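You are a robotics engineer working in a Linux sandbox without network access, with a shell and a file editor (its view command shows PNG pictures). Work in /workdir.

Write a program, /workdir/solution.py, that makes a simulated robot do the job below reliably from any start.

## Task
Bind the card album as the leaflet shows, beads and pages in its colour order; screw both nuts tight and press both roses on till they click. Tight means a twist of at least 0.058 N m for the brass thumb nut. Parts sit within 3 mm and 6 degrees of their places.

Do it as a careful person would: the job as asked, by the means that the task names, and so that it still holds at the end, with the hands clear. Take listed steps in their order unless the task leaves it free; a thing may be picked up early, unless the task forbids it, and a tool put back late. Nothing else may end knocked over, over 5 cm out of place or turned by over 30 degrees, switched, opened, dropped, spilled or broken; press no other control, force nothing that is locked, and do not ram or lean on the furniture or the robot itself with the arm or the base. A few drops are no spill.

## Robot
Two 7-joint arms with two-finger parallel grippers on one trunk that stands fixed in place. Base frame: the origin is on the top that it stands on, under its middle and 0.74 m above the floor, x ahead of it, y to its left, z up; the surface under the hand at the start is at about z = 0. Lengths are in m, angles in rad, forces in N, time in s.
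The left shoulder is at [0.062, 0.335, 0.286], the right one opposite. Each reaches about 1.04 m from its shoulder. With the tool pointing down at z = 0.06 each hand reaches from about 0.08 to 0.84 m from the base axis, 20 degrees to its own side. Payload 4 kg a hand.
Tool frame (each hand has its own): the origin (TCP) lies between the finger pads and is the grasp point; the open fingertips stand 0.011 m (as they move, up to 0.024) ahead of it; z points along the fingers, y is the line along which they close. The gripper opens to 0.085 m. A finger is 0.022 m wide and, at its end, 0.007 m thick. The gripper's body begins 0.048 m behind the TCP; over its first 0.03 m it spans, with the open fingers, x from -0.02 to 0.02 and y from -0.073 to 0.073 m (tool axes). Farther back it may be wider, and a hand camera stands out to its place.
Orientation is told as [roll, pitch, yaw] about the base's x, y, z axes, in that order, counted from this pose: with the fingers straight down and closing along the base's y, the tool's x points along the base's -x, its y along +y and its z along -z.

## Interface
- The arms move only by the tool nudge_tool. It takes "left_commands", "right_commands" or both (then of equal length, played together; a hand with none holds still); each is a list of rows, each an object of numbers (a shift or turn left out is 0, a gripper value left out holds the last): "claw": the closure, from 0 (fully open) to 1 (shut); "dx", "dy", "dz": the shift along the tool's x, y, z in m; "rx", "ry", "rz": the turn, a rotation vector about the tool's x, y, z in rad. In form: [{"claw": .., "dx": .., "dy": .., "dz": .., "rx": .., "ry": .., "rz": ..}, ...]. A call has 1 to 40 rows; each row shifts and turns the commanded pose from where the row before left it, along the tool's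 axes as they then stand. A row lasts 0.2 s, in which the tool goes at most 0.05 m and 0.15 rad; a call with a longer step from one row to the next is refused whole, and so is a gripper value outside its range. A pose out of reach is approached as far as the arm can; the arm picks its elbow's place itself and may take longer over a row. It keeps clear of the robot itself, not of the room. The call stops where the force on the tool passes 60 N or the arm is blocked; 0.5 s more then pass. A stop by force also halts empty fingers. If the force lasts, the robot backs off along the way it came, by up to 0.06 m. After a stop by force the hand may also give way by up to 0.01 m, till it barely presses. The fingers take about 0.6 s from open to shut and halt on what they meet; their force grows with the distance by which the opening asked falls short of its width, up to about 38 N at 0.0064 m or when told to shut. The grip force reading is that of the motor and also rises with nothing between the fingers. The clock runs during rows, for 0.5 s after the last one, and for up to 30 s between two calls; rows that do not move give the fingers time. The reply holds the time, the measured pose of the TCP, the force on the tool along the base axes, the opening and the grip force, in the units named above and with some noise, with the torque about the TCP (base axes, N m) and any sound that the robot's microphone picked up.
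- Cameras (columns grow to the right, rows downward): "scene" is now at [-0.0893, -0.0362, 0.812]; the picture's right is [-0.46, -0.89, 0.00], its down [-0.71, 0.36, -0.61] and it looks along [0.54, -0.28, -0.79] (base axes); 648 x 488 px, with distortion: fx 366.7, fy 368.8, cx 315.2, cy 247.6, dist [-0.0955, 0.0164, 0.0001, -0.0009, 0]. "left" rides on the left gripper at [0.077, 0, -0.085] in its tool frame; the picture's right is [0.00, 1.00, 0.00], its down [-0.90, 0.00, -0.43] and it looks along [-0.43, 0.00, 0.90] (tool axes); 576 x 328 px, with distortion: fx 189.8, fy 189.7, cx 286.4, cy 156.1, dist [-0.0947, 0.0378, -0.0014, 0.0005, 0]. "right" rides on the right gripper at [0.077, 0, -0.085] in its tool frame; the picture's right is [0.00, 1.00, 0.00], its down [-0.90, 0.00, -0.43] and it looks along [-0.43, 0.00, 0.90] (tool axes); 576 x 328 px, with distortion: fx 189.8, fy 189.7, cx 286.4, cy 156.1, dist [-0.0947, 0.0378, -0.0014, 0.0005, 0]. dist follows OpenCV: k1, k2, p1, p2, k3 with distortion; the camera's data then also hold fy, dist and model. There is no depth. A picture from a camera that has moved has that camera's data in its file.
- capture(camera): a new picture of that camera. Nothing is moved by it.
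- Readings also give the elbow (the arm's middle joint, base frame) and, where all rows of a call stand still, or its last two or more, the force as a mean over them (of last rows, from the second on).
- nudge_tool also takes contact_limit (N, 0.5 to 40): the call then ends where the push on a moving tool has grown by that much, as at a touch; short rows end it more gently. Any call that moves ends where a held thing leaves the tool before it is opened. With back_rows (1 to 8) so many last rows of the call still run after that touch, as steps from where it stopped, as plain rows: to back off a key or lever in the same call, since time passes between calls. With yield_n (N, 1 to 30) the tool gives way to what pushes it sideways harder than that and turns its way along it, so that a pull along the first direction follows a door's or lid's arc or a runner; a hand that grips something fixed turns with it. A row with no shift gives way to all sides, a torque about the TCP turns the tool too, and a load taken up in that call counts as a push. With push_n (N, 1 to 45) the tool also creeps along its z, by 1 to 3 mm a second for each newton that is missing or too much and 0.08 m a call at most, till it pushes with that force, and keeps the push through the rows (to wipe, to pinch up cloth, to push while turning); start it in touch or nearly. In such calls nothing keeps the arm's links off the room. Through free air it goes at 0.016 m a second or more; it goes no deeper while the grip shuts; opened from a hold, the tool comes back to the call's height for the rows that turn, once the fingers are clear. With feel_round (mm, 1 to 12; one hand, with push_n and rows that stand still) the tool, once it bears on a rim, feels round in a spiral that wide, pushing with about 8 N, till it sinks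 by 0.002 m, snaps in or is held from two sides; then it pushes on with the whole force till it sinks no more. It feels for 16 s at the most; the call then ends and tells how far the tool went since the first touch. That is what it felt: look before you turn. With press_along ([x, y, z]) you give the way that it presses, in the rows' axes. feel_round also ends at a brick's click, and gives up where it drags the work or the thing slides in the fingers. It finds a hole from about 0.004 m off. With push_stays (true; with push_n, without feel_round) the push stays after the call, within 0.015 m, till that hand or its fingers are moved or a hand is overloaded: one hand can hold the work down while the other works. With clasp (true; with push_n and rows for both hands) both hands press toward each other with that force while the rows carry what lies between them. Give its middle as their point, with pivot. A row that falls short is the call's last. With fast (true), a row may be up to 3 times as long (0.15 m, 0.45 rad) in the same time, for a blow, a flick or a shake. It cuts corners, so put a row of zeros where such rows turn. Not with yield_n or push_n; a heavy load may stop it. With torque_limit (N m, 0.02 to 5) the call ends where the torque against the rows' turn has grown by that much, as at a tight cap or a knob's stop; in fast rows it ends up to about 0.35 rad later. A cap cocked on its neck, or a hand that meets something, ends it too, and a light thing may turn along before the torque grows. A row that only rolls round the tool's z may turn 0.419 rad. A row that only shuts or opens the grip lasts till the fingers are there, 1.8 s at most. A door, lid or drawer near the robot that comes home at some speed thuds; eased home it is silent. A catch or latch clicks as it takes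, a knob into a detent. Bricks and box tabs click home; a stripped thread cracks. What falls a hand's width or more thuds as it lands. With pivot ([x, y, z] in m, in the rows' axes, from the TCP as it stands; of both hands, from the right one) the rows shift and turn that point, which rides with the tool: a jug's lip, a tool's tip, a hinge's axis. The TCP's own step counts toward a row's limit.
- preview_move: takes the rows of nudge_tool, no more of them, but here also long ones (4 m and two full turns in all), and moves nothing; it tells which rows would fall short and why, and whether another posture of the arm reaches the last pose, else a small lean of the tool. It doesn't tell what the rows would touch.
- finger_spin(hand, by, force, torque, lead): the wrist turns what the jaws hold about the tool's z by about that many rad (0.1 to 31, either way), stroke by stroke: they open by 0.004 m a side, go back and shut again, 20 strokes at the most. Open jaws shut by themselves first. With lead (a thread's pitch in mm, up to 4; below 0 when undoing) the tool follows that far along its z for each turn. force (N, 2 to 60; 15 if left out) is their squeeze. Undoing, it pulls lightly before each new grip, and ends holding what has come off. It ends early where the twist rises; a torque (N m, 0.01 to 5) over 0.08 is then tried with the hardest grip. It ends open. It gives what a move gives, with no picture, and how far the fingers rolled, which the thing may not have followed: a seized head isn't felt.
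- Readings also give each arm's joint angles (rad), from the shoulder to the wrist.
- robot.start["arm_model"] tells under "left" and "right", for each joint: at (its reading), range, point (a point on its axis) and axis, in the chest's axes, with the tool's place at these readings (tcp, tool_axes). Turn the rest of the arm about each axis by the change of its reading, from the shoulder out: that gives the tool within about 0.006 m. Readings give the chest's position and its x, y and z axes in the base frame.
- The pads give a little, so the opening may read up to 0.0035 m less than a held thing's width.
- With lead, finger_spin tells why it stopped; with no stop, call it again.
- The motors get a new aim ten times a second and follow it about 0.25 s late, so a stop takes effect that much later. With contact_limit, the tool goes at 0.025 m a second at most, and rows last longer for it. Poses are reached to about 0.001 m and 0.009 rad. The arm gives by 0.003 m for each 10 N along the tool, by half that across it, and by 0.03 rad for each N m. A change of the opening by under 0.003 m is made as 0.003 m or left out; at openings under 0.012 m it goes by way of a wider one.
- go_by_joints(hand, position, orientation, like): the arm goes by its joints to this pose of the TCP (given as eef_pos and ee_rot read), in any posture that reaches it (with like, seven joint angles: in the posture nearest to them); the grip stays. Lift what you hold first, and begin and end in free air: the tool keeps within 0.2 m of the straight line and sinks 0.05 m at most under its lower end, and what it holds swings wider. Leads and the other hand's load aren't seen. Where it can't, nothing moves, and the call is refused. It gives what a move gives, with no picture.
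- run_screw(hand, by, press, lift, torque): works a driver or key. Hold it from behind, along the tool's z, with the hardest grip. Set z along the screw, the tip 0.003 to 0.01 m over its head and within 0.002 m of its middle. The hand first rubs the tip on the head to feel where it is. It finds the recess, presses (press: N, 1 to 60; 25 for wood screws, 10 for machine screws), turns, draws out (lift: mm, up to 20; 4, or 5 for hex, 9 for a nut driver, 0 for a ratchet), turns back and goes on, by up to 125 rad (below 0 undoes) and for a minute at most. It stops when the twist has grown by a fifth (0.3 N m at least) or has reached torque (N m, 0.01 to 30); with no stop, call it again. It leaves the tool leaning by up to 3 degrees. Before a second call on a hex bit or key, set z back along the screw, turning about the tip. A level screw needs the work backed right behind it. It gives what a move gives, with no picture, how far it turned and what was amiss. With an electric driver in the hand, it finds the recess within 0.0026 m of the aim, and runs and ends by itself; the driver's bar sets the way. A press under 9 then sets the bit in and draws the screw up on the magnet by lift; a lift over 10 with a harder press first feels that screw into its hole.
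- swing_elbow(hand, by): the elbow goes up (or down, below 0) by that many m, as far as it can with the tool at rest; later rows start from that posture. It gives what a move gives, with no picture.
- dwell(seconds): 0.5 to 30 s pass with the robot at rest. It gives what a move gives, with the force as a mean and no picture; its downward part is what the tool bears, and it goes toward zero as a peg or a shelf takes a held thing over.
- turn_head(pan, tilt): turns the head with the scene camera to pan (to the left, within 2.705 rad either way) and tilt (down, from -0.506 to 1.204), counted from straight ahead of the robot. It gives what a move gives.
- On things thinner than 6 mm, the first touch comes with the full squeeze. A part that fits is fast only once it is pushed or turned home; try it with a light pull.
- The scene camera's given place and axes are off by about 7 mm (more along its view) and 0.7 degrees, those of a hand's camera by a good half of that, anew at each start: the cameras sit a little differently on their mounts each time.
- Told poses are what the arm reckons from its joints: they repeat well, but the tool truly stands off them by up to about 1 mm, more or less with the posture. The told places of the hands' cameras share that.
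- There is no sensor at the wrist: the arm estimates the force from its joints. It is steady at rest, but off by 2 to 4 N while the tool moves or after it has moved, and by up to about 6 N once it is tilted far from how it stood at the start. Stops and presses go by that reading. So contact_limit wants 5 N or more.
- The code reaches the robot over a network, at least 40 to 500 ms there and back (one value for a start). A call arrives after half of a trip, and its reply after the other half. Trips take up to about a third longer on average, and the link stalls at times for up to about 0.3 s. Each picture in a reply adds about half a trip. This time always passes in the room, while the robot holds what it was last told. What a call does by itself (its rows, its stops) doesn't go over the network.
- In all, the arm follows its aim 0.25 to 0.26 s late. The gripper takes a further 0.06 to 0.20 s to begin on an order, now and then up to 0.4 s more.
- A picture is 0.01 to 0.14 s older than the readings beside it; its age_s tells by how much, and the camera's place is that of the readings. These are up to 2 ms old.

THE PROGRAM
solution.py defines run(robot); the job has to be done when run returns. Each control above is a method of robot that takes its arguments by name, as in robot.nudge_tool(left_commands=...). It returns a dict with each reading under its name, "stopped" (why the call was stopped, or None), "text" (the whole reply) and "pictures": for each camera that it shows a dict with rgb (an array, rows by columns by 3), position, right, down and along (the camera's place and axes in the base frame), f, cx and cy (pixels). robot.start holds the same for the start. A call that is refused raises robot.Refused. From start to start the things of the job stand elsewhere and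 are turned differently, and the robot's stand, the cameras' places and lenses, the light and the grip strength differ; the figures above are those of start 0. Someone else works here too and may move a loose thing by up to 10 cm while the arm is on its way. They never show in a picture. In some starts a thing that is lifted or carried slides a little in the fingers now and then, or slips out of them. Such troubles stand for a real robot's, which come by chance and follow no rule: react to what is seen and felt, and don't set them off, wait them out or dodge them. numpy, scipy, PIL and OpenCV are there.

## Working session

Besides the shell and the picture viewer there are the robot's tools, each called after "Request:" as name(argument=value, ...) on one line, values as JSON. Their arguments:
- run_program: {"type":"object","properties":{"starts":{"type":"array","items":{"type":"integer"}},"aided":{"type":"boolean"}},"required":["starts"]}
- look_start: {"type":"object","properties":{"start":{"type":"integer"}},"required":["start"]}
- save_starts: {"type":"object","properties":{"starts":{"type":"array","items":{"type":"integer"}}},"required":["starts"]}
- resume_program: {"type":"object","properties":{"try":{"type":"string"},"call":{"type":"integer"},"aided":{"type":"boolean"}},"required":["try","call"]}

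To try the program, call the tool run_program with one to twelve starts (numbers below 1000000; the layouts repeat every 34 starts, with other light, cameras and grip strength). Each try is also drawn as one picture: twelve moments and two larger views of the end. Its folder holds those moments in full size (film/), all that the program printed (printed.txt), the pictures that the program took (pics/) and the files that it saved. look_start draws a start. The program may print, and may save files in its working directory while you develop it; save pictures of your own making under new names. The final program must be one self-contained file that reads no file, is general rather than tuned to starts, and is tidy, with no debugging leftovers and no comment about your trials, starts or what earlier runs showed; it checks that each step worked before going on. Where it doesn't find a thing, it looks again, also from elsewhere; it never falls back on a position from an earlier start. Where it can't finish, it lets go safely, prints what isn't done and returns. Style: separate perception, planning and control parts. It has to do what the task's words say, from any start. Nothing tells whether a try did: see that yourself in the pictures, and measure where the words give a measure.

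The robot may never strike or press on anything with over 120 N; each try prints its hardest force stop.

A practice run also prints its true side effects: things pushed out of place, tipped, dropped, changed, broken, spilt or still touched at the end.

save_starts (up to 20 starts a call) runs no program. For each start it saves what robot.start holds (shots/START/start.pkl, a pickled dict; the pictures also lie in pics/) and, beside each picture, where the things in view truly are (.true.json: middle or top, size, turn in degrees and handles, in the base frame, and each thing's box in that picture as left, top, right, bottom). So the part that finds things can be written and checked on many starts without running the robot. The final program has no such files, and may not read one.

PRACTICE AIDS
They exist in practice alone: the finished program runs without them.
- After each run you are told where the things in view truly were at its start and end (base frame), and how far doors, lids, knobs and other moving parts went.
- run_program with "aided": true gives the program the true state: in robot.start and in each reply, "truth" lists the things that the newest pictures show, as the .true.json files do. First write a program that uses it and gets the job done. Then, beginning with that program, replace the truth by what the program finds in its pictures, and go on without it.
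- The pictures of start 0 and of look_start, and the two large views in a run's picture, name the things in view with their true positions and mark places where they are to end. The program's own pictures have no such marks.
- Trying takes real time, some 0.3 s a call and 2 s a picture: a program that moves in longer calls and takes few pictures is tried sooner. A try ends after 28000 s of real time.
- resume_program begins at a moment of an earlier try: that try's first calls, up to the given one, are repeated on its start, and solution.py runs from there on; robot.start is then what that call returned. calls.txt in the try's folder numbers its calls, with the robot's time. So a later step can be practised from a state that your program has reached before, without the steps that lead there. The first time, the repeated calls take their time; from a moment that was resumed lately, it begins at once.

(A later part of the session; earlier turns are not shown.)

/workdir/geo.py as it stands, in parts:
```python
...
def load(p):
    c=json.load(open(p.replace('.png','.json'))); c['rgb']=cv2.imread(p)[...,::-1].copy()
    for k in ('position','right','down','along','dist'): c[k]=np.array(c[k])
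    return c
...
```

Request:
run_program(starts=[615,619,614,617,623,625,630,631,633,638,639,640])

```text
start 615: the program ran to its end; ended at 1291 s after 565 calls; force stops 0; side effects: none; picture: runs/028_start615/film.png
truly, at the start (base frame, m): album back cover middle [0.61, -0.15, 0.044], turned 0.0 degrees; spacer bead middle [0.442, -0.088, 0.011], turned -51.0 degrees; spacer bead middle [0.725, -0.165, 0.011], turned -159.0 degrees; album page middle [0.853, -0.122, 0.012], turned -85.0 degrees; spacer bead middle [0.747, -0.297, 0.011], turned -12.0 degrees; spacer bead middle [0.367, -0.372, 0.011], turned -42.0 degrees; album page middle [0.261, -0.277, 0.012], turned 75.0 degrees; spacer bead middle [0.521, -0.056, 0.011], turned -103.0 degrees; spacer bead middle [0.716, -0.212, 0.011], turned -176.0 degrees; album page middle [0.335, -0.115, 0.012], turned 1.0 degrees; spacer bead middle [0.472, -0.201, 0.011], turned 170.0 degrees; spacer bead middle [0.48, -0.33, 0.011], turned 98.0 degrees; album page middle [0.879, -0.302, 0.012], turned 64.0 degrees; spacer bead middle [0.493, -0.248, 0.011], turned -7.0 degrees; spacer bead middle [0.432, -0.331, 0.011], turned 129.0 degrees; album front cover middle [0.615, -0.333, 0.013], turned -163.0 degrees
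truly, at the end (base frame, m): album back cover middle [0.607, -0.148, 0.044], turned -6.0 degrees; spacer bead middle [0.554, -0.178, 0.066], turned -57.0 degrees; spacer bead middle [0.553, -0.179, 0.016], turned -164.0 degrees; album page middle [0.607, -0.148, 0.027], turned -6.0 degrees; spacer bead middle [0.561, -0.107, 0.028], turned -19.0 degrees; spacer bead middle [0.561, -0.107, 0.053], turned -48.0 degrees; album page middle [0.607, -0.147, 0.04], turned -6.0 degrees; spacer bead middle [0.561, -0.107, 0.016], turned -110.0 degrees; spacer bead middle [0.561, -0.107, 0.041], turned 177.0 degrees; album page middle [0.607, -0.148, 0.052], turned -6.0 degrees; spacer bead middle [0.553, -0.179, 0.028], turned 163.0 degrees; spacer bead middle [0.554, -0.179, 0.053], turned 112.0 degrees; album page middle [0.607, -0.148, 0.065], turned -5.0 degrees; spacer bead middle [0.554, -0.178, 0.041], turned -12.0 degrees; spacer bead middle [0.561, -0.107, 0.066], turned 122.0 degrees; album front cover middle [0.607, -0.148, 0.078], turned -6.0 degrees
The album is bound: both nuts came tight and both roses clicked.

start 619: the program ran to its end; ended at 1283 s after 596 calls; force stops 0; side effects: none; picture: runs/028_start619/film.png
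truly, at the start (base frame, m): album back cover middle [0.556, -0.149, 0.044], turned -1.0 degrees; spacer bead middle [0.668, -0.031, 0.011], turned 132.0 degrees; spacer bead middle [0.666, -0.217, 0.011], turned 55.0 degrees; album page middle [0.876, -0.07, 0.012], turned 41.0 degrees; spacer bead middle [0.67, -0.331, 0.011], turned -100.0 degrees; spacer bead middle [0.45, -0.197, 0.011], turned 172.0 degrees; album page middle [0.215, -0.318, 0.012], turned -155.0 degrees; spacer bead middle [0.57, -0.058, 0.011], turned -159.0 degrees; spacer bead middle [0.64, -0.367, 0.011], turned 28.0 degrees; album page middle [0.282, -0.11, 0.012], turned 0.0 degrees; spacer bead middle [0.464, -0.389, 0.008], turned -6.0 degrees; spacer bead middle [0.825, -0.389, 0.008], turned 179.0 degrees; album page middle [0.83, -0.277, 0.012], turned -3.0 degrees; spacer bead middle [0.652, -0.261, 0.011], turned 10.0 degrees; spacer bead middle [0.359, -0.356, 0.011], turned -96.0 degrees; album front cover middle [0.554, -0.309, 0.013], turned 0.0 degrees
truly, at the end (base frame, m): album back cover middle [0.556, -0.146, 0.044], turned -2.0 degrees; spacer bead middle [0.508, -0.109, 0.041], turned 130.0 degrees; spacer bead middle [0.508, -0.109, 0.016], turned 72.0 degrees; album page middle [0.557, -0.146, 0.027], turned -2.0 degrees; spacer bead middle [0.508, -0.109, 0.028], turned -102.0 degrees; spacer bead middle [0.506, -0.18, 0.028], turned 153.0 degrees; album page middle [0.557, -0.146, 0.04], turned -2.0 degrees; spacer bead middle [0.505, -0.181, 0.016], turned -160.0 degrees; spacer bead middle [0.506, -0.18, 0.066], turned 25.0 degrees; album page middle [0.557, -0.146, 0.052], turned -2.0 degrees; spacer bead middle [0.505, -0.18, 0.053], turned 47.0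 degrees; spacer bead middle [0.508, -0.108, 0.053], turned 111.0 degrees; album page middle [0.557, -0.146, 0.065], turned -2.0 degrees; spacer bead middle [0.506, -0.18, 0.041], turned 7.0 degrees; spacer bead middle [0.508, -0.109, 0.066], turned -115.0 degrees; album front cover middle [0.557, -0.146, 0.078], turned -2.0 degrees
The album is bound: both nuts came tight and both roses clicked.

start 614: the program ran to its end; ended at 1397 s after 589 calls; force stops 0; side effects: none; picture: runs/028_start614/film.png
truly, at the start (base frame, m): album back cover middle [0.524, -0.153, 0.044], turned 109.0 degrees; spacer bead middle [0.349, -0.021, 0.009], turned 61.0 degrees; spacer bead middle [0.746, -0.231, 0.011], turned 148.0 degrees; album page middle [0.886, -0.107, 0.012], turned -86.0 degrees; spacer bead middle [0.707, -0.369, 0.011], turned -169.0 degrees; spacer bead middle [0.364, -0.316, 0.011], turned 54.0 degrees; album page middle [0.272, -0.282, 0.012], turned -96.0 degrees; spacer bead middle [0.446, -0.012, 0.008], turned -5.0 degrees; spacer bead middle [0.673, -0.252, 0.011], turned -75.0 degrees; album page middle [0.295, -0.121, 0.012], turned 2.0 degrees; spacer bead middle [0.606, -0.322, 0.011], turned -165.0 degrees; spacer bead middle [0.743, -0.371, 0.011], turned -89.0 degrees; album page middle [0.881, -0.279, 0.012], turned -144.0 degrees; spacer bead middle [0.363, -0.216, 0.011], turned -110.0 degrees; spacer bead middle [0.352, -0.384, 0.011], turned -108.0 degrees; album front cover middle [0.511, -0.327, 0.013], turned -168.0 degrees
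truly, at the end (base frame, m): album back cover middle [0.525, -0.151, 0.044], turned 107.0 degrees; spacer bead middle [0.506, -0.209, 0.041], turned 55.0 degrees; album page middle [0.525, -0.151, 0.027], turned 108.0 degrees; spacer bead middle [0.574, -0.187, 0.053], turned 158.0 degrees; spacer bead middle [0.505, -0.209, 0.028], turned 37.0 degrees; album page middle [0.525, -0.151, 0.04], turned 108.0 degrees; spacer bead middle [0.574, -0.187, 0.066], turned -20.0 degrees; spacer bead middle [0.505, -0.209, 0.016], turned -95.0 degrees; album page middle [0.525, -0.151, 0.052], turned 108.0 degrees; spacer bead middle [0.575, -0.187, 0.028], turned -159.0 degrees; spacer bead middle [0.505, -0.209, 0.053], turned -92.0 degrees; album page middle [0.525, -0.151, 0.065], turned 108.0 degrees; spacer bead middle [0.575, -0.188, 0.016], turned -113.0 degrees; spacer bead middle [0.506, -0.209, 0.066], turned -121.0 degrees; album front cover middle [0.525, -0.15, 0.077], turned 108.0 degrees; brass thumb nut middle [0.574, -0.188, 0.081], turned -112.0 degrees
The album is bound: both nuts came tight and both roses clicked.

start 617: the program ran to its end; ended at 1140 s after 541 calls; force stops 0; side effects: none; picture: runs/028_start617/film.png
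truly, at the start (base frame, m): album back cover middle [0.56, -0.15, 0.044], turned 0.0 degrees; spacer bead middle [0.4, -0.069, 0.011], turned 173.0 degrees; spacer bead middle [0.707, -0.166, 0.011], turned -8.0 degrees; album page middle [0.863, -0.101, 0.012], turned -149.0 degrees; spacer bead middle [0.699, -0.23, 0.011], turned 83.0 degrees; spacer bead middle [0.46, -0.281, 0.011], turned -82.0 degrees; album page middle [0.299, -0.326, 0.012], turned -34.0 degrees; spacer bead middle [0.445, -0.107, 0.011], turned -13.0 degrees; spacer bead middle [0.651, -0.197, 0.011], turned 148.0 degrees; album page middle [0.285, -0.115, 0.012], turned 1.0 degrees; spacer bead middle [0.671, -0.313, 0.011], turned 153.0 degrees; spacer bead middle [0.688, -0.271, 0.011], turned -60.0 degrees; album page middle [0.835, -0.275, 0.012], turned -2.0 degrees; spacer bead middle [0.454, -0.223, 0.011], turned -160.0 degrees; spacer bead middle [0.411, -0.385, 0.009], turned 93.0 degrees; album front cover middle [0.56, -0.31, 0.013], turned 1.0 degrees
truly, at the end (base frame, m): album back cover middle [0.555, -0.144, 0.044], turned -3.0 degrees; spacer bead middle [0.504, -0.178, 0.066], turned 171.0 degrees; spacer bead middle [0.503, -0.178, 0.041], turned -10.0 degrees; album page middle [0.554, -0.144, 0.027], turned -3.0 degrees; spacer bead middle [0.503, -0.178, 0.028], turned 79.0 degrees; spacer bead middle [0.506, -0.106, 0.028], turned -84.0 degrees; album page middle [0.554, -0.144, 0.04], turned -2.0 degrees; spacer bead middle [0.506, -0.106, 0.016], turned -17.0 degrees; spacer bead middle [0.503, -0.178, 0.016], turned 146.0 degrees; album page middle [0.555, -0.144, 0.052], turned -2.0 degrees; spacer bead middle [0.506, -0.106, 0.053], turned 152.0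 degrees; spacer bead middle [0.503, -0.178, 0.053], turned -63.0 degrees; album page middle [0.555, -0.144, 0.065], turned -2.0 degrees; spacer bead middle [0.506, -0.106, 0.041], turned -162.0 degrees; spacer bead middle [0.506, -0.106, 0.066], turned 111.0 degrees; album front cover middle [0.555, -0.144, 0.077], turned -2.0 degrees
The album is bound: both nuts came tight and both roses clicked.

start 623: the program ran to its end; ended at 1193 s after 602 calls; force stops 0; side effects: none; picture: runs/028_start623/film.png
truly, at the start (base frame, m): album back cover middle [0.534, -0.17, 0.044], turned -92.0 degrees; spacer bead middle [0.438, -0.135, 0.011], turned -40.0 degrees; spacer bead middle [0.847, -0.359, 0.011], turned 99.0 degrees; album page middle [0.809, -0.085, 0.012], turned 4.0 degrees; spacer bead middle [0.735, -0.259, 0.011], turned 157.0 degrees; spacer bead middle [0.435, -0.386, 0.011], turned 68.0 degrees; album page middle [0.291, -0.341, 0.012], turned -95.0 degrees; spacer bead middle [0.472, -0.075, 0.011], turned 49.0 degrees; spacer bead middle [0.647, -0.389, 0.008], turned -7.0 degrees; album page middle [0.269, -0.129, 0.012], turned 3.0 degrees; spacer bead middle [0.416, -0.347, 0.011], turned -105.0 degrees; spacer bead middle [0.434, -0.288, 0.011], turned 162.0 degrees; album page middle [0.824, -0.271, 0.012], turned 0.0 degrees; spacer bead middle [0.334, -0.224, 0.011], turned 151.0 degrees; spacer bead middle [0.646, -0.287, 0.011], turned 122.0 degrees; album front cover middle [0.55, -0.315, 0.013], turned 3.0 degrees
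truly, at the end (base frame, m): album back cover middle [0.535, -0.169, 0.044], turned -96.0 degrees; spacer bead middle [0.576, -0.124, 0.016], turned 34.0 degrees; spacer bead middle [0.504, -0.116, 0.066], turned 83.0 degrees; album page middle [0.535, -0.169, 0.027], turned -96.0 degrees; spacer bead middle [0.504, -0.116, 0.053], turned 152.0 degrees; spacer bead middle [0.576, -0.123, 0.053], turned 63.0 degrees; album page middle [0.535, -0.169, 0.04], turned -96.0 degrees; spacer bead middle [0.504, -0.116, 0.016], turned 43.0 degrees; spacer bead middle [0.576, -0.123, 0.066], turned -24.0 degrees; album page middle [0.535, -0.17, 0.052], turned -96.0 degrees; spacer bead middle [0.575, -0.123, 0.028], turned -126.0 degrees; spacer bead middle [0.504, -0.116, 0.028], turned 156.0 degrees; album page middle [0.535, -0.17, 0.065], turned -96.0 degrees; spacer bead middle [0.576, -0.123, 0.041], turned 145.0 degrees; spacer bead middle [0.504, -0.116, 0.041], turned 116.0 degrees; album front cover middle [0.534, -0.17, 0.077], turned -96.0 degrees
The album is bound: both nuts came tight and both roses clicked.

start 625: the program ran to its end; ended at 1190 s after 549 calls; force stops 0; side effects: none; picture: runs/028_start625/film.png
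truly, at the start (base frame, m): album back cover middle [0.56, -0.15, 0.044], turned 0.0 degrees; spacer bead middle [0.441, -0.026, 0.011], turned -58.0 degrees; spacer bead middle [0.452, -0.279, 0.011], turned 109.0 degrees; album page middle [0.9, -0.068, 0.012], turned 97.0 degrees; spacer bead middle [0.734, -0.359, 0.011], turned -88.0 degrees; spacer bead middle [0.376, -0.233, 0.011], turned 25.0 degrees; album page middle [0.21, -0.296, 0.012], turned 41.0 degrees; spacer bead middle [0.674, -0.05, 0.011], turned -76.0 degrees; spacer bead middle [0.795, -0.376, 0.011], turned -36.0 degrees; album page middle [0.285, -0.115, 0.012], turned 1.0 degrees; spacer bead middle [0.44, -0.16, 0.011], turned 0.0 degrees; spacer bead middle [0.408, -0.276, 0.011], turned 1.0 degrees; album page middle [0.847, -0.252, 0.012], turned -1.0 degrees; spacer bead middle [0.39, -0.16, 0.011], turned 0.0 degrees; spacer bead middle [0.341, -0.218, 0.011], turned 14.0 degrees; album front cover middle [0.56, -0.31, 0.013], turned 1.0 degrees
truly, at the end (base frame, m): album back cover middle [0.559, -0.144, 0.044], turned -3.0 degrees; spacer bead middle [0.511, -0.106, 0.041], turned -60.0 degrees; spacer bead middle [0.511, -0.106, 0.016], turned 107.0 degrees; album page middle [0.559, -0.145, 0.027], turned -3.0 degrees; spacer bead middle [0.511, -0.106, 0.053], turned -91.0 degrees; spacer bead middle [0.508, -0.178, 0.053], turned 22.0 degrees; album page middle [0.56, -0.145, 0.04], turned -3.0 degrees; spacer bead middle [0.508, -0.178, 0.016], turned -78.0 degrees; spacer bead middle [0.511, -0.106, 0.066], turned -37.0 degrees; album page middle [0.559, -0.144, 0.052], turned -3.0 degrees; spacer bead middle [0.508, -0.178, 0.028], turned -2.0 degrees; spacer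 bead middle [0.511, -0.106, 0.028], turned -2.0 degrees; album page middle [0.56, -0.144, 0.065], turned -3.0 degrees; spacer bead middle [0.508, -0.178, 0.041], turned -1.0 degrees; spacer bead middle [0.508, -0.178, 0.066], turned 12.0 degrees; album front cover middle [0.56, -0.144, 0.077], turned -3.0 degrees
The album is bound: both nuts came tight and both roses clicked.

start 630: the program ran to its end; ended at 1286 s after 583 calls; force stops 0; side effects: none; picture: runs/028_start630/film.png
truly, at the start (base frame, m): album back cover middle [0.56, -0.15, 0.044], turned 0.0 degrees; spacer bead middle [0.385, -0.009, 0.008], turned 2.0 degrees; spacer bead middle [0.454, -0.225, 0.011], turned 131.0 degrees; album page middle [0.835, -0.115, 0.012], turned 2.0 degrees; spacer bead middle [0.461, -0.178, 0.011], turned -135.0 degrees; spacer bead middle [0.361, -0.244, 0.011], turned 80.0 degrees; album page middle [0.269, -0.257, 0.012], turned -95.0 degrees; spacer bead middle [0.706, -0.035, 0.011], turned 50.0 degrees; spacer bead middle [0.654, -0.224, 0.011], turned 49.0 degrees; album page middle [0.285, -0.115, 0.012], turned 1.0 degrees; spacer bead middle [0.639, -0.314, 0.011], turned -34.0 degrees; spacer bead middle [0.731, -0.343, 0.011], turned -89.0 degrees; album page middle [0.869, -0.297, 0.012], turned -22.0 degrees; spacer bead middle [0.388, -0.205, 0.011], turned 97.0 degrees; spacer bead middle [0.296, -0.359, 0.011], turned -18.0 degrees; album front cover middle [0.527, -0.329, 0.013], turned 162.0 degrees
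truly, at the end (base frame, m): album back cover middle [0.563, -0.151, 0.044], turned 0.0 degrees; spacer bead middle [0.514, -0.116, 0.066], turned 30.0 degrees; spacer bead middle [0.514, -0.115, 0.016], turned 130.0 degrees; album page middle [0.564, -0.152, 0.027], turned 0.0 degrees; spacer bead middle [0.513, -0.188, 0.028], turned -134.0 degrees; spacer bead middle [0.514, -0.188, 0.053], turned 79.0 degrees; album page middle [0.564, -0.152, 0.04], turned 0.0 degrees; spacer bead middle [0.514, -0.115, 0.041], turned 50.0 degrees; spacer bead middle [0.513, -0.187, 0.016], turned 50.0 degrees; album page middle [0.564, -0.152, 0.052], turned 0.0 degrees; spacer bead middle [0.514, -0.116, 0.028], turned -34.0 degrees; spacer bead middle [0.514, -0.116, 0.053], turned -89.0 degrees; album page middle [0.564, -0.152, 0.065], turned 0.0 degrees; spacer bead middle [0.514, -0.188, 0.041], turned 97.0 degrees; spacer bead middle [0.514, -0.187, 0.066], turned -20.0 degrees; album front cover middle [0.564, -0.152, 0.078], turned 0.0 degrees
The album is bound: both nuts came tight and both roses clicked.

start 631: the program ran to its end; ended at 1502 s after 633 calls; force stops 0; side effects: none; picture: runs/028_start631/film.png
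truly, at the start (base frame, m): album back cover middle [0.56, -0.15, 0.044], turned 0.0 degrees; spacer bead middle [0.409, -0.105, 0.011], turned 103.0 degrees; spacer bead middle [0.84, -0.367, 0.011], turned -18.0 degrees; album page middle [0.835, -0.116, 0.012], turned 2.0 degrees; spacer bead middle [0.761, -0.334, 0.011], turned -70.0 degrees; spacer bead middle [0.373, -0.18, 0.011], turned 71.0 degrees; album page middle [0.277, -0.296, 0.012], turned 0.0 degrees; spacer bead middle [0.532, -0.03, 0.011], turned -153.0 degrees; spacer bead middle [0.684, -0.207, 0.011], turned -129.0 degrees; album page middle [0.285, -0.115, 0.012], turned 1.0 degrees; spacer bead middle [0.432, -0.187, 0.011], turned 57.0 degrees; spacer bead middle [0.891, -0.031, 0.011], turned -78.0 degrees; album page middle [0.854, -0.281, 0.012], turned 180.0 degrees; spacer bead middle [0.414, -0.345, 0.011], turned -74.0 degrees; spacer bead middle [0.7, -0.305, 0.011], turned -73.0 degrees; album front cover middle [0.559, -0.333, 0.013], turned 25.0 degrees
truly, at the end (base frame, m): album back cover middle [0.557, -0.144, 0.044], turned -3.0 degrees; spacer bead middle [0.509, -0.106, 0.016], turned 101.0 degrees; spacer bead middle [0.509, -0.106, 0.066], turned -23.0 degrees; album page middle [0.558, -0.144, 0.027], turned -2.0 degrees; spacer bead middle [0.506, -0.178, 0.053], turned -72.0 degrees; spacer bead middle [0.509, -0.106, 0.028], turned 66.0 degrees; album page middle [0.557, -0.144, 0.04], turned -3.0 degrees; spacer bead middle [0.506, -0.178, 0.016], turned -156.0 degrees; spacer bead middle [0.506, -0.177, 0.041], turned -148.0 degrees; album page middle [0.558, -0.143, 0.052], turned -2.0 degrees; spacer bead middle [0.505, -0.178, 0.028], turned 54.0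 degrees; spacer bead middle [0.509, -0.106, 0.053], turned -70.0 degrees; album page middle [0.557, -0.143, 0.065], turned -2.0 degrees; spacer bead middle [0.506, -0.178, 0.066], turned -75.0 degrees; spacer bead middle [0.509, -0.105, 0.041], turned -74.0 degrees; album front cover middle [0.557, -0.143, 0.077], turned -2.0 degrees
The album is bound: both nuts came tight and both roses clicked.

start 633: the program ran to its end; ended at 1188 s after 543 calls; force stops 0; side effects: none; picture: runs/028_start633/film.png
truly, at the start (base frame, m): album back cover middle [0.56, -0.15, 0.044], turned 0.0 degrees; spacer bead middle [0.668, -0.056, 0.011], turned -36.0 degrees; spacer bead middle [0.662, -0.263, 0.011], turned 129.0 degrees; album page middle [0.843, -0.082, 0.012], turned 78.0 degrees; spacer bead middle [0.753, -0.364, 0.011], turned 138.0 degrees; spacer bead middle [0.418, -0.205, 0.011], turned -69.0 degrees; album page middle [0.204, -0.295, 0.012], turned 71.0 degrees; spacer bead middle [0.606, -0.032, 0.011], turned -59.0 degrees; spacer bead middle [0.697, -0.183, 0.011], turned -14.0 degrees; album page middle [0.281, -0.08, 0.012], turned 173.0 degrees; spacer bead middle [0.382, -0.377, 0.011], turned -162.0 degrees; spacer bead middle [0.73, -0.319, 0.011], turned 162.0 degrees; album page middle [0.896, -0.253, 0.012], turned -104.0 degrees; spacer bead middle [0.26, -0.18, 0.011], turned -61.0 degrees; spacer bead middle [0.665, -0.187, 0.011], turned 179.0 degrees; album front cover middle [0.542, -0.332, 0.013], turned -7.0 degrees
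truly, at the end (base frame, m): album back cover middle [0.562, -0.146, 0.044], turned -2.0 degrees; spacer bead middle [0.513, -0.108, 0.041], turned -37.0 degrees; spacer bead middle [0.511, -0.18, 0.066], turned 126.0 degrees; album page middle [0.562, -0.146, 0.027], turned -2.0 degrees; spacer bead middle [0.51, -0.18, 0.053], turned 126.0 degrees; spacer bead middle [0.511, -0.18, 0.028], turned -67.0 degrees; album page middle [0.562, -0.145, 0.04], turned -2.0 degrees; spacer bead middle [0.513, -0.108, 0.016], turned -63.0 degrees; album page middle [0.562, -0.146, 0.052], turned -2.0 degrees; spacer bead middle [0.513, -0.108, 0.053], turned -160.0 degrees; spacer bead middle [0.513, -0.108, 0.028], turned 158.0 degrees; album page middle [0.562, -0.146, 0.065], turned -2.0 degrees; spacer bead middle [0.513, -0.108, 0.066], turned -69.0 degrees; spacer bead middle [0.51, -0.18, 0.016], turned 177.0 degrees; album front cover middle [0.562, -0.146, 0.077], turned -2.0 degrees; brass thumb nut middle [0.51, -0.18, 0.081], turned 57.0 degrees
The album is bound: both nuts came tight and both roses clicked.

start 638: the program ran to its end; ended at 1278 s after 598 calls; force stops 0; side effects: none; picture: runs/028_start638/film.png
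truly, at the start (base frame, m): album back cover middle [0.557, -0.148, 0.044], turned 2.0 degrees; spacer bead middle [0.324, -0.025, 0.011], turned -163.0 degrees; spacer bead middle [0.718, -0.371, 0.011], turned -65.0 degrees; album page middle [0.891, -0.075, 0.012], turned -152.0 degrees; spacer bead middle [0.781, -0.351, 0.011], turned 97.0 degrees; spacer bead middle [0.389, -0.223, 0.011], turned 2.0 degrees; album page middle [0.255, -0.298, 0.012], turned -31.0 degrees; spacer bead middle [0.372, -0.024, 0.011], turned 4.0 degrees; spacer bead middle [0.673, -0.239, 0.011], turned 90.0 degrees; album page middle [0.281, -0.121, 0.012], turned 3.0 degrees; spacer bead middle [0.711, -0.208, 0.011], turned -169.0 degrees; spacer bead middle [0.676, -0.374, 0.011], turned 153.0 degrees; album page middle [0.901, -0.275, 0.012], turned -61.0 degrees; spacer bead middle [0.388, -0.163, 0.011], turned 2.0 degrees; spacer bead middle [0.377, -0.353, 0.011], turned 106.0 degrees; album front cover middle [0.562, -0.308, 0.013], turned 3.0 degrees
truly, at the end (base frame, m): album back cover middle [0.552, -0.147, 0.044], turned -1.0 degrees; spacer bead middle [0.502, -0.11, 0.066], turned -160.0 degrees; spacer bead middle [0.502, -0.11, 0.041], turned -68.0 degrees; album page middle [0.551, -0.146, 0.027], turned -1.0 degrees; spacer bead middle [0.501, -0.182, 0.053], turned 97.0 degrees; spacer bead middle [0.502, -0.11, 0.028], turned 1.0 degrees; album page middle [0.552, -0.146, 0.04], turned -1.0 degrees; spacer bead middle [0.501, -0.182, 0.066], turned 4.0 degrees; spacer bead middle [0.501, -0.182, 0.041], turned 94.0 degrees; album page middle [0.552, -0.147, 0.052], turned -1.0 degrees; spacer bead middle [0.501, -0.182, 0.028], turned -159.0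 degrees; spacer bead middle [0.502, -0.11, 0.053], turned 156.0 degrees; album page middle [0.552, -0.146, 0.065], turned -1.0 degrees; spacer bead middle [0.501, -0.182, 0.016], turned -5.0 degrees; spacer bead middle [0.502, -0.109, 0.016], turned 117.0 degrees; album front cover middle [0.552, -0.146, 0.077], turned -1.0 degrees
The album is bound: both nuts came tight and both roses clicked.

start 639: the program ran to its end; ended at 1226 s after 546 calls; force stops 0; side effects: none; picture: runs/028_start639/film.png
truly, at the start (base frame, m): album back cover middle [0.572, -0.155, 0.044], turned 0.0 degrees; spacer bead middle [0.464, -0.055, 0.011], turned 32.0 degrees; spacer bead middle [0.717, -0.257, 0.011], turned -31.0 degrees; album page middle [0.893, -0.11, 0.012], turned 31.0 degrees; spacer bead middle [0.739, -0.197, 0.011], turned 85.0 degrees; spacer bead middle [0.48, -0.288, 0.011], turned -73.0 degrees; album page middle [0.277, -0.342, 0.012], turned 93.0 degrees; spacer bead middle [0.335, -0.026, 0.011], turned -86.0 degrees; spacer bead middle [0.672, -0.274, 0.011], turned -105.0 degrees; album page middle [0.309, -0.161, 0.012], turned 26.0 degrees; spacer bead middle [0.68, -0.235, 0.011], turned 162.0 degrees; spacer bead middle [0.668, -0.323, 0.011], turned 126.0 degrees; album page middle [0.847, -0.28, 0.012], turned -2.0 degrees; spacer bead middle [0.413, -0.346, 0.011], turned -115.0 degrees; spacer bead middle [0.66, -0.375, 0.011], turned -100.0 degrees; album front cover middle [0.572, -0.315, 0.013], turned 1.0 degrees
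truly, at the end (base frame, m): album back cover middle [0.57, -0.156, 0.044], turned -1.0 degrees; spacer bead middle [0.519, -0.191, 0.016], turned 30.0 degrees; spacer bead middle [0.519, -0.191, 0.041], turned -31.0 degrees; album page middle [0.57, -0.156, 0.027], turned -1.0 degrees; spacer bead middle [0.519, -0.191, 0.053], turned 84.0 degrees; spacer bead middle [0.52, -0.119, 0.028], turned -72.0 degrees; album page middle [0.57, -0.156, 0.04], turned -1.0 degrees; spacer bead middle [0.52, -0.12, 0.066], turned -87.0 degrees; spacer bead middle [0.52, -0.12, 0.016], turned -96.0 degrees; album page middle [0.57, -0.156, 0.052], turned -1.0 degrees; spacer bead middle [0.519, -0.191, 0.028], turned 156.0 degrees; spacer bead middle [0.52, -0.12, 0.053], turned 125.0 degrees; album page middle [0.57, -0.156, 0.065], turned -1.0 degrees; spacer bead middle [0.519, -0.191, 0.066], turned -115.0 degrees; spacer bead middle [0.52, -0.12, 0.041], turned -100.0 degrees; album front cover middle [0.57, -0.156, 0.078], turned -1.0 degrees
The album is bound: both nuts came tight and both roses clicked.

start 640: the program ran to its end; ended at 1143 s after 536 calls; force stops 0; side effects: none; picture: runs/028_start640/film.png
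truly, at the start (base frame, m): album back cover middle [0.532, -0.149, 0.044], turned -76.0 degrees; spacer bead middle [0.68, -0.027, 0.011], turned 161.0 degrees; spacer bead middle [0.679, -0.163, 0.011], turned -79.0 degrees; album page middle [0.876, -0.063, 0.012], turned -17.0 degrees; spacer bead middle [0.436, -0.206, 0.011], turned -11.0 degrees; spacer bead middle [0.678, -0.323, 0.011], turned 70.0 degrees; album page middle [0.242, -0.34, 0.012], turned 100.0 degrees; spacer bead middle [0.531, -0.03, 0.011], turned 60.0 degrees; spacer bead middle [0.721, -0.237, 0.011], turned -169.0 degrees; album page middle [0.275, -0.116, 0.012], turned 1.0 degrees; spacer bead middle [0.677, -0.221, 0.011], turned -54.0 degrees; spacer bead middle [0.355, -0.36, 0.011], turned -92.0 degrees; album page middle [0.866, -0.299, 0.012], turned -21.0 degrees; spacer bead middle [0.463, -0.379, 0.011], turned -26.0 degrees; spacer bead middle [0.451, -0.249, 0.011], turned 12.0 degrees; album front cover middle [0.577, -0.319, 0.013], turned 15.0 degrees
truly, at the end (base frame, m): album back cover middle [0.537, -0.147, 0.044], turned -91.0 degrees; spacer bead middle [0.574, -0.097, 0.041], turned 22.0 degrees; spacer bead middle [0.502, -0.096, 0.041], turned -91.0 degrees; album page middle [0.536, -0.147, 0.027], turned -91.0 degrees; spacer bead middle [0.502, -0.096, 0.028], turned -24.0 degrees; spacer bead middle [0.501, -0.096, 0.053], turned 60.0 degrees; album page middle [0.537, -0.146, 0.04], turned -91.0 degrees; spacer bead middle [0.502, -0.096, 0.016], turned -23.0 degrees; spacer bead middle [0.501, -0.096, 0.066], turned -179.0 degrees; album page middle [0.537, -0.147, 0.052], turned -91.0 degrees; spacer bead middle [0.574, -0.097, 0.028],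 turned -66.0 degrees; spacer bead middle [0.574, -0.097, 0.053], turned -103.0 degrees; album page middle [0.537, -0.147, 0.065], turned -91.0 degrees; spacer bead middle [0.573, -0.097, 0.066], turned -35.0 degrees; spacer bead middle [0.574, -0.097, 0.016], turned 0.0 degrees; album front cover middle [0.537, -0.147, 0.077], turned -91.0 degrees
The album is bound: both nuts came tight and both roses clicked.
```

```bash
cd /workdir; cp solution.py /tmp/final_028.py; cmp solution.py runs/028_start640/solution.py && echo same; for d in runs/028_*; do echo $d $(ls $d | tr '\n' ' ') $(ls $d/pics 2>/dev/null | wc -l); done; head -5 runs/028_start640/calls.txt | cut -c1-400; grep -n finger_spin runs/028_start640/calls.txt | cut -c1-400 | head -20; tail -25 runs/028_start640/calls.txt | cut -c1-300
```

```text
same
runs/028_start614 calls.txt film film.png pics printed.txt solution.py 254
runs/028_start615 calls.txt film film.png pics printed.txt solution.py 256
runs/028_start617 calls.txt film film.png pics printed.txt solution.py 248
runs/028_start619 calls.txt film film.png pics printed.txt solution.py 276
runs/028_start623 calls.txt film film.png pics printed.txt solution.py 280
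runs/028_start625 calls.txt film film.png pics printed.txt solution.py 248
runs/028_start630 calls.txt film film.png pics printed.txt solution.py 260
runs/028_start631 calls.txt film film.png pics printed.txt solution.py 296
runs/028_start633 calls.txt film film.png pics printed.txt solution.py 246
runs/028_start638 calls.txt film film.png pics printed.txt solution.py 282
runs/028_start639 calls.txt film film.png pics printed.txt solution.py 246
runs/028_start640 calls.txt film film.png pics printed.txt solution.py 250
1 3.4 s nudge_tool
2 11.9 s go_by_joints
3 12.9 s nudge_tool
4 13.0 s capture
5 14.7 s nudge_tool
375:375 605.2 s finger_spin
378:378 638.5 s finger_spin
381:381 662.4 s finger_spin
390:390 700.1 s finger_spin
393:393 723.9 s finger_spin
401:401 749.0 s finger_spin
409:409 769.9 s finger_spin
417:417 791.4 s finger_spin
425:425 818.1 s finger_spin
449:449 875.4 s finger_spin
452:452 908.9 s finger_spin
455:455 932.6 s finger_spin
464:464 969.3 s finger_spin
467:467 1002.4 s finger_spin
475:475 1021.7 s finger_spin
483:483 1043.0 s finger_spin
491:491 1065.1 s finger_spin
499:499 1091.9 s finger_spin
512 1109.9 s capture
513 1111.0 s nudge_tool
514 1112.2 s nudge_tool
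515 1113.3 s nudge_tool
516 1118.8 s nudge_tool
517 1120.0 s nudge_tool
518 1121.0 s nudge_tool
519 1122.3 s nudge_tool
520 1122.4 s capture
521 1124.8 s nudge_tool
522 1124.9 s capture
523 1127.2 s nudge_tool
524 1127.3 s capture
525 1129.2 s nudge_tool
526 1130.6 s nudge_tool
527 1132.0 s nudge_tool
528 1134.0 s nudge_tool
529 1134.1 s capture
530 1135.2 s nudge_tool
531 1136.7 s nudge_tool
532 1137.9 s nudge_tool
533 1138.9 s nudge_tool
534 1140.9 s nudge_tool
535 1141.0 s capture
536 1142.6 s nudge_tool
```

View /workdir/runs/028_start640/film.png

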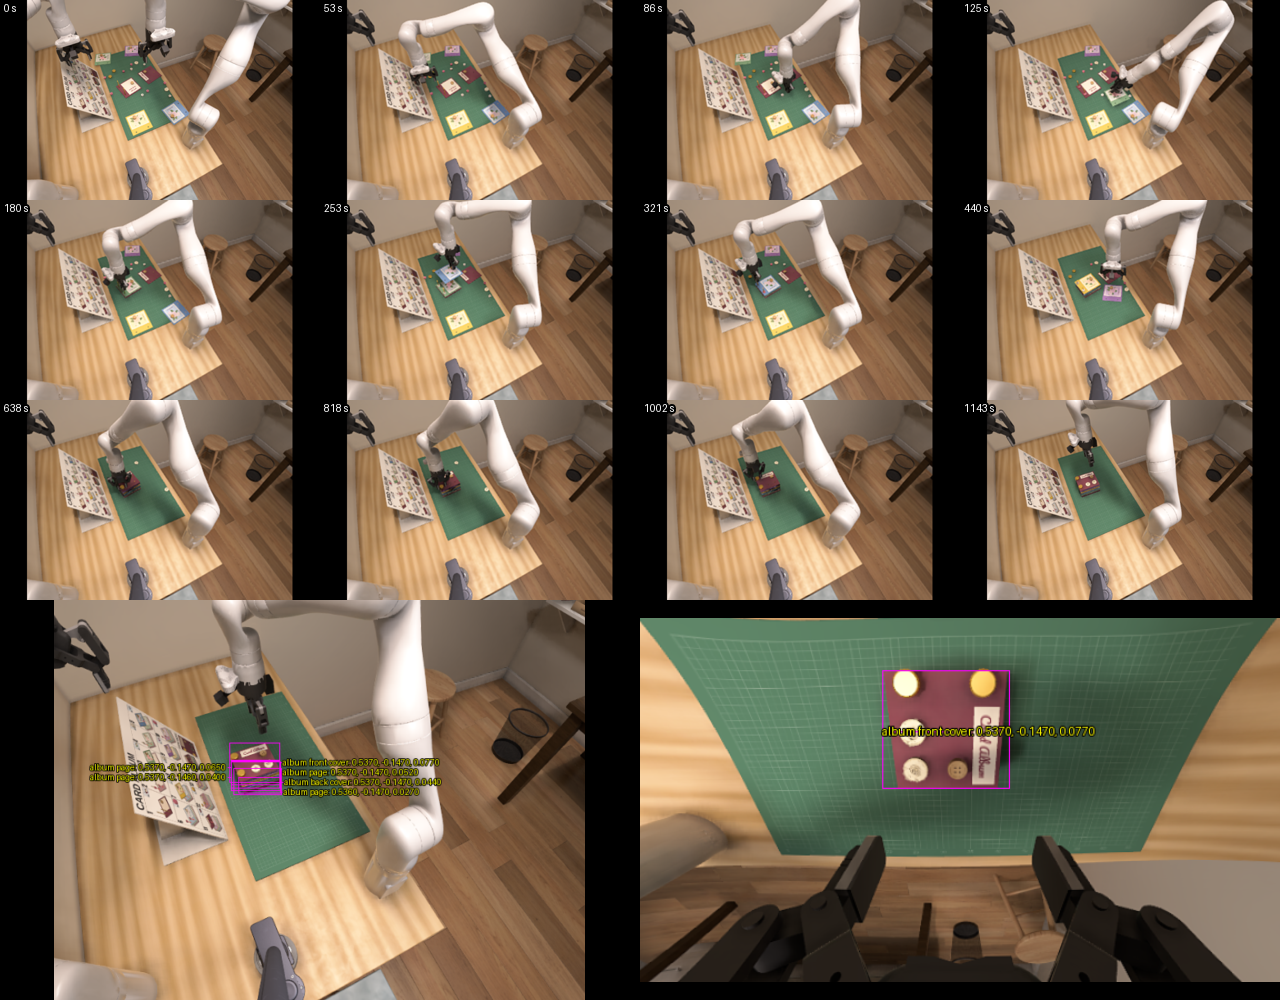

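```bash
cd /workdir; ls runs/028_start640/pics | head -6; ls runs/028_start640/film; cat runs/028_start640/pics/$(ls runs/028_start640/pics | grep json | sed -n 5p) | head -c 700; echo; cut -d' ' -f4- runs/028_*/calls.txt | sort | uniq -c
python - <<'E'
import glob,cv2,numpy as np
ims=[]
for d in sorted(glob.glob('/workdir/runs/028_*')):
    im=cv2.imread(d+'/film.png'); a=im[618:982,760:1160].copy()
    cv2.putText(a,d[-3:],(5,25),0,.8,(255,255,255),2); ims.append(a)
cv2.imwrite('/workdir/o.png',np.vstack([np.hstack(ims[i:i+4]) for i in (0,4,8)]))
E
```

```text
000_left.json
000_left.png
000_right.json
000_right.png
000_scene.json
000_scene.png
00_0s.png
01_53s.png
02_86s.png
03_125s.png
04_180s.png
05_253s.png
06_321s.png
07_440s.png
08_638s.png
09_818s.png
10_1002s.png
11_1143s.png
{"position": [0.3331, -0.1996, 0.2545], "right": [0.003, 1.0, -0.0053], "down": [0.9008, -0.0004, 0.4341], "along": [0.4341, -0.006, -0.9008], "f": 189.8, "cx": 286.4, "cy": 156.1, "fy": 189.7, "dist": [-0.0947, 0.0378, -0.0014, 0.0005, 0], "model": "radial", "age_s": 0.027}
   1535 capture
    216 finger_spin
     61 go_by_joints
   5069 nudge_tool
```

View /workdir/o.png

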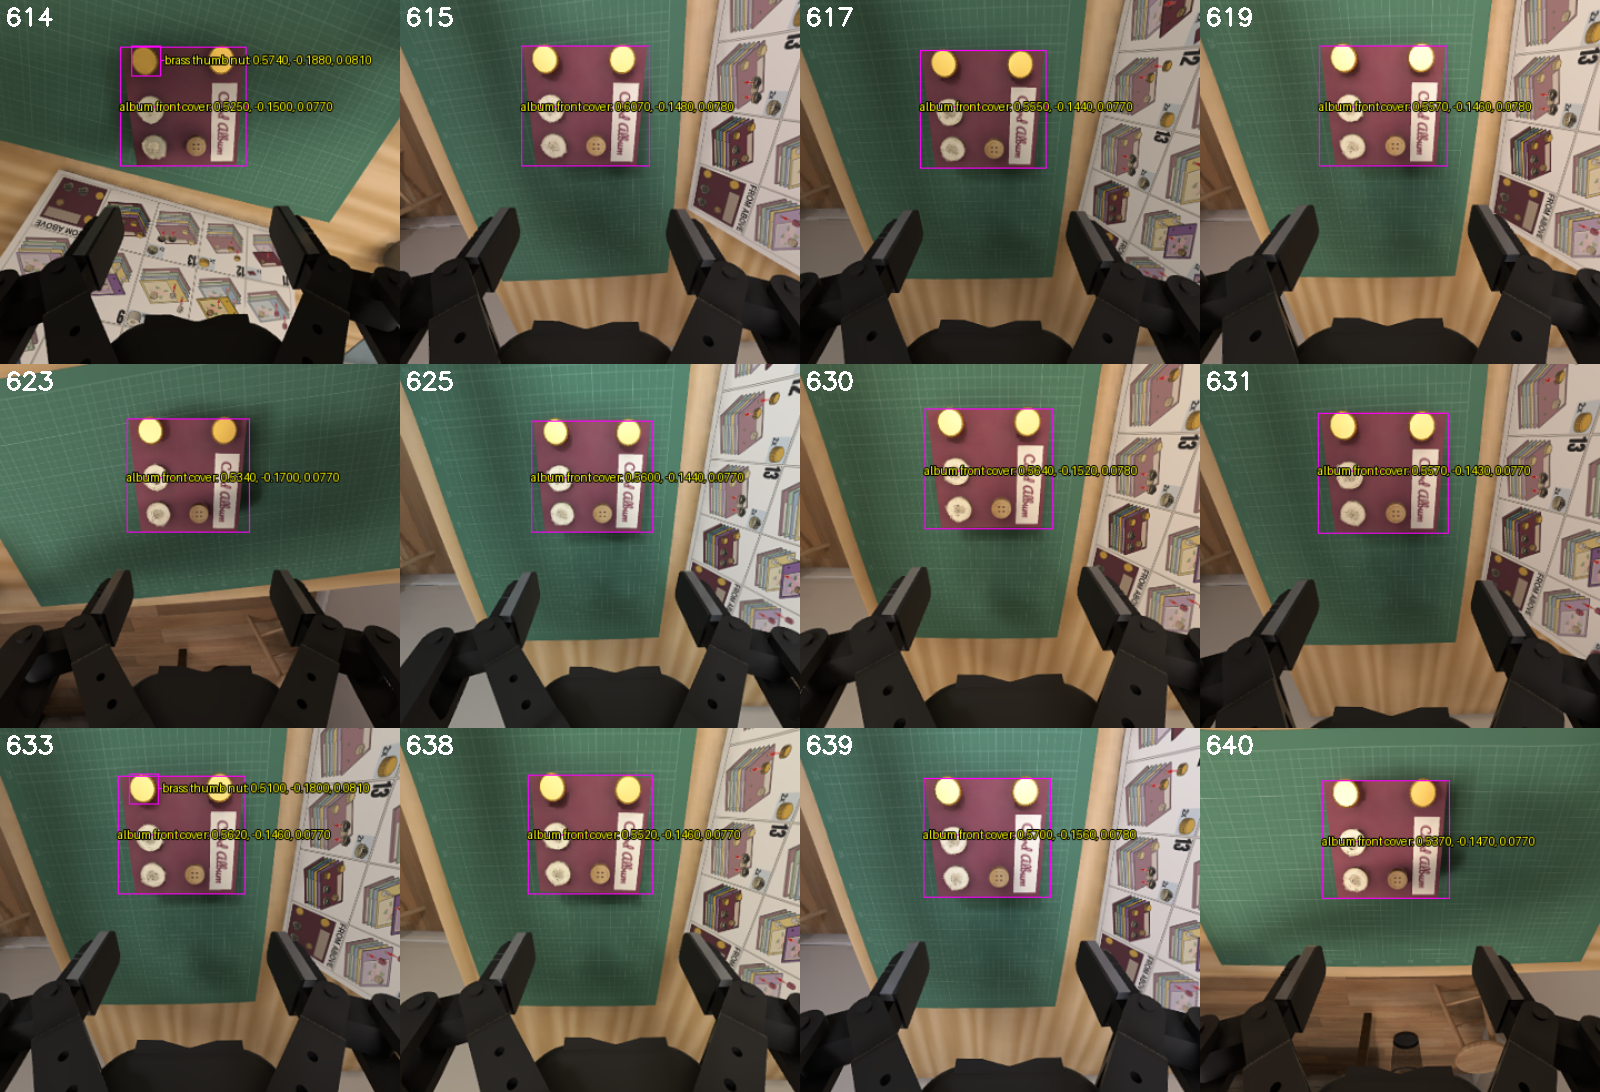

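```bash
cd /workdir; for d in runs/028_*; do echo -n "$(grep -c finger_spin $d/calls.txt) "; done; echo; grep -h "twist" runs/025_start577/notes.txt | cut -c1-220 | tail -6
python - <<'E'
import glob,json,numpy as np,os
for d in sorted(glob.glob('/workdir/runs/028_*')):
    fs=sorted(f for f in glob.glob(d+'/pics/*_right.json'))
    P=np.array([json.load(open(f))['position'] for f in fs])
    S=P[1:8]
    hits=[]
    for i in range(9,len(P)-2):
        for j in range(0,6):
            dlt=P[i:i+2]-S[j:j+2]
            if np.abs(dlt[:,2]).max()<.003 and np.linalg.norm(dlt[0]-dlt[1])<.004 and np.abs(dlt[0,:2]).max()<.06: hits.append((os.path.basename(fs[i])[:3],j))
    print(d[-3:],len(P),hits, 'high:',[os.path.basename(f)[:3] for f,p in zip(fs[9:],P[9:]) if p[2]>.32])
E
```

```text
18 18 18 18 18 18 18 18 18 18 18 18 
c491 p110 t1044 twist 5.500 5.498 3 None  [-1.05  0.4  -1.62] 0.036
c499 p111 t1067 twist 3.000 3.002 2 None  [ 0.6443 -0.4429  0.3975] 0.037
c507 p112 t1088 twist 3.000 3.002 2 None  [-0.5077  0.1331 -0.7155] 0.036
c515 p113 t1108 twist 3.000 3.002 2 None  [-0.4967  0.8301 -0.3915] 0.037
c523 p114 t1135   stop: finger_spin the twist at the wrist rose to the torque asked for [0.5171, -0.1053, 0.1032] [1.0, 1.3, 0.4]
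c523 p114 t1135 twist 3.000 1.204 3 the twist at the wrist rose to the torque asked for  [-0.0687 -0.1569  0.0175] 0.038
614 125 [] high: []
615 126 [] high: []
617 122 [] high: []
619 136 [('328', 0), ('330', 1), ('333', 2), ('335', 3), ('337', 4), ('339', 5)] high: []
623 138 [('496', 0), ('498', 1), ('500', 2), ('502', 3), ('504', 4), ('506', 5)] high: []
625 122 [] high: []
630 128 [] high: []
631 146 [] high: []
633 121 [] high: []
638 139 [('356', 0), ('358', 1), ('360', 2), ('362', 3), ('365', 4), ('367', 5)] high: []
639 121 [] high: []
640 123 [] high: []
```

```bash
cd /workdir; python - <<'E'
import glob,json,numpy as np,os,cv2
rows=[]
for s,c in (('619',328),('623',496),('638',356)):
    d=f'/workdir/runs/028_start{s}'
    fs=sorted(glob.glob(d+'/pics/*_right.png')); n=[int(os.path.basename(f)[:3]) for f in fs]; i=n.index(c)
    ims=[]
    for k in list(range(i-5,i))+[i+1,i+2]+list(range(i+7,i+10)):
        im=cv2.imread(fs[k])[:,60:516].copy(); im=cv2.resize(im,(380,273),interpolation=cv2.INTER_AREA); cv2.putText(im,f'{s}:{n[k]}',(5,20),0,.6,(0,255,255),2); ims.append(im)
    rows+=[np.hstack(ims[:5]),np.hstack(ims[5:])]
    print(s); print(''.join(open(d+'/calls.txt').readlines()[c-18:c]))
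cv2.imwrite('o.png',np.vstack(rows))
E
```

```text
619
311 581.4 s nudge_tool
312 583.2 s nudge_tool
313 583.3 s capture
314 585.8 s nudge_tool
315 585.9 s capture
316 587.7 s nudge_tool
317 589.1 s nudge_tool
318 590.7 s nudge_tool
319 593.1 s nudge_tool
320 593.1 s capture
321 594.2 s nudge_tool
322 595.4 s nudge_tool
323 600.6 s nudge_tool
324 601.4 s nudge_tool
325 603.2 s nudge_tool
326 604.4 s nudge_tool
327 605.6 s nudge_tool
328 607.4 s nudge_tool

623
479 867.3 s nudge_tool
480 868.7 s nudge_tool
481 868.8 s capture
482 869.9 s nudge_tool
483 871.1 s nudge_tool
484 872.1 s nudge_tool
485 876.7 s nudge_tool
486 878.1 s nudge_tool
487 880.0 s nudge_tool
488 881.6 s nudge_tool
489 882.8 s nudge_tool
490 884.2 s nudge_tool
491 885.8 s nudge_tool
492 885.9 s capture
493 887.6 s nudge_tool
494 887.7 s capture
495 890.0 s nudge_tool
496 890.2 s capture

638
339 559.2 s capture
340 560.5 s nudge_tool
341 561.7 s nudge_tool
342 561.9 s capture
343 567.4 s nudge_tool
344 568.3 s nudge_tool
345 568.4 s capture
346 569.9 s nudge_tool
347 571.2 s nudge_tool
348 572.2 s nudge_tool
349 573.9 s nudge_tool
350 574.0 s capture
351 576.5 s nudge_tool
352 576.7 s capture
353 579.2 s nudge_tool
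354 579.4 s capture
355 581.4 s nudge_tool
356 582.7 s nudge_tool
```

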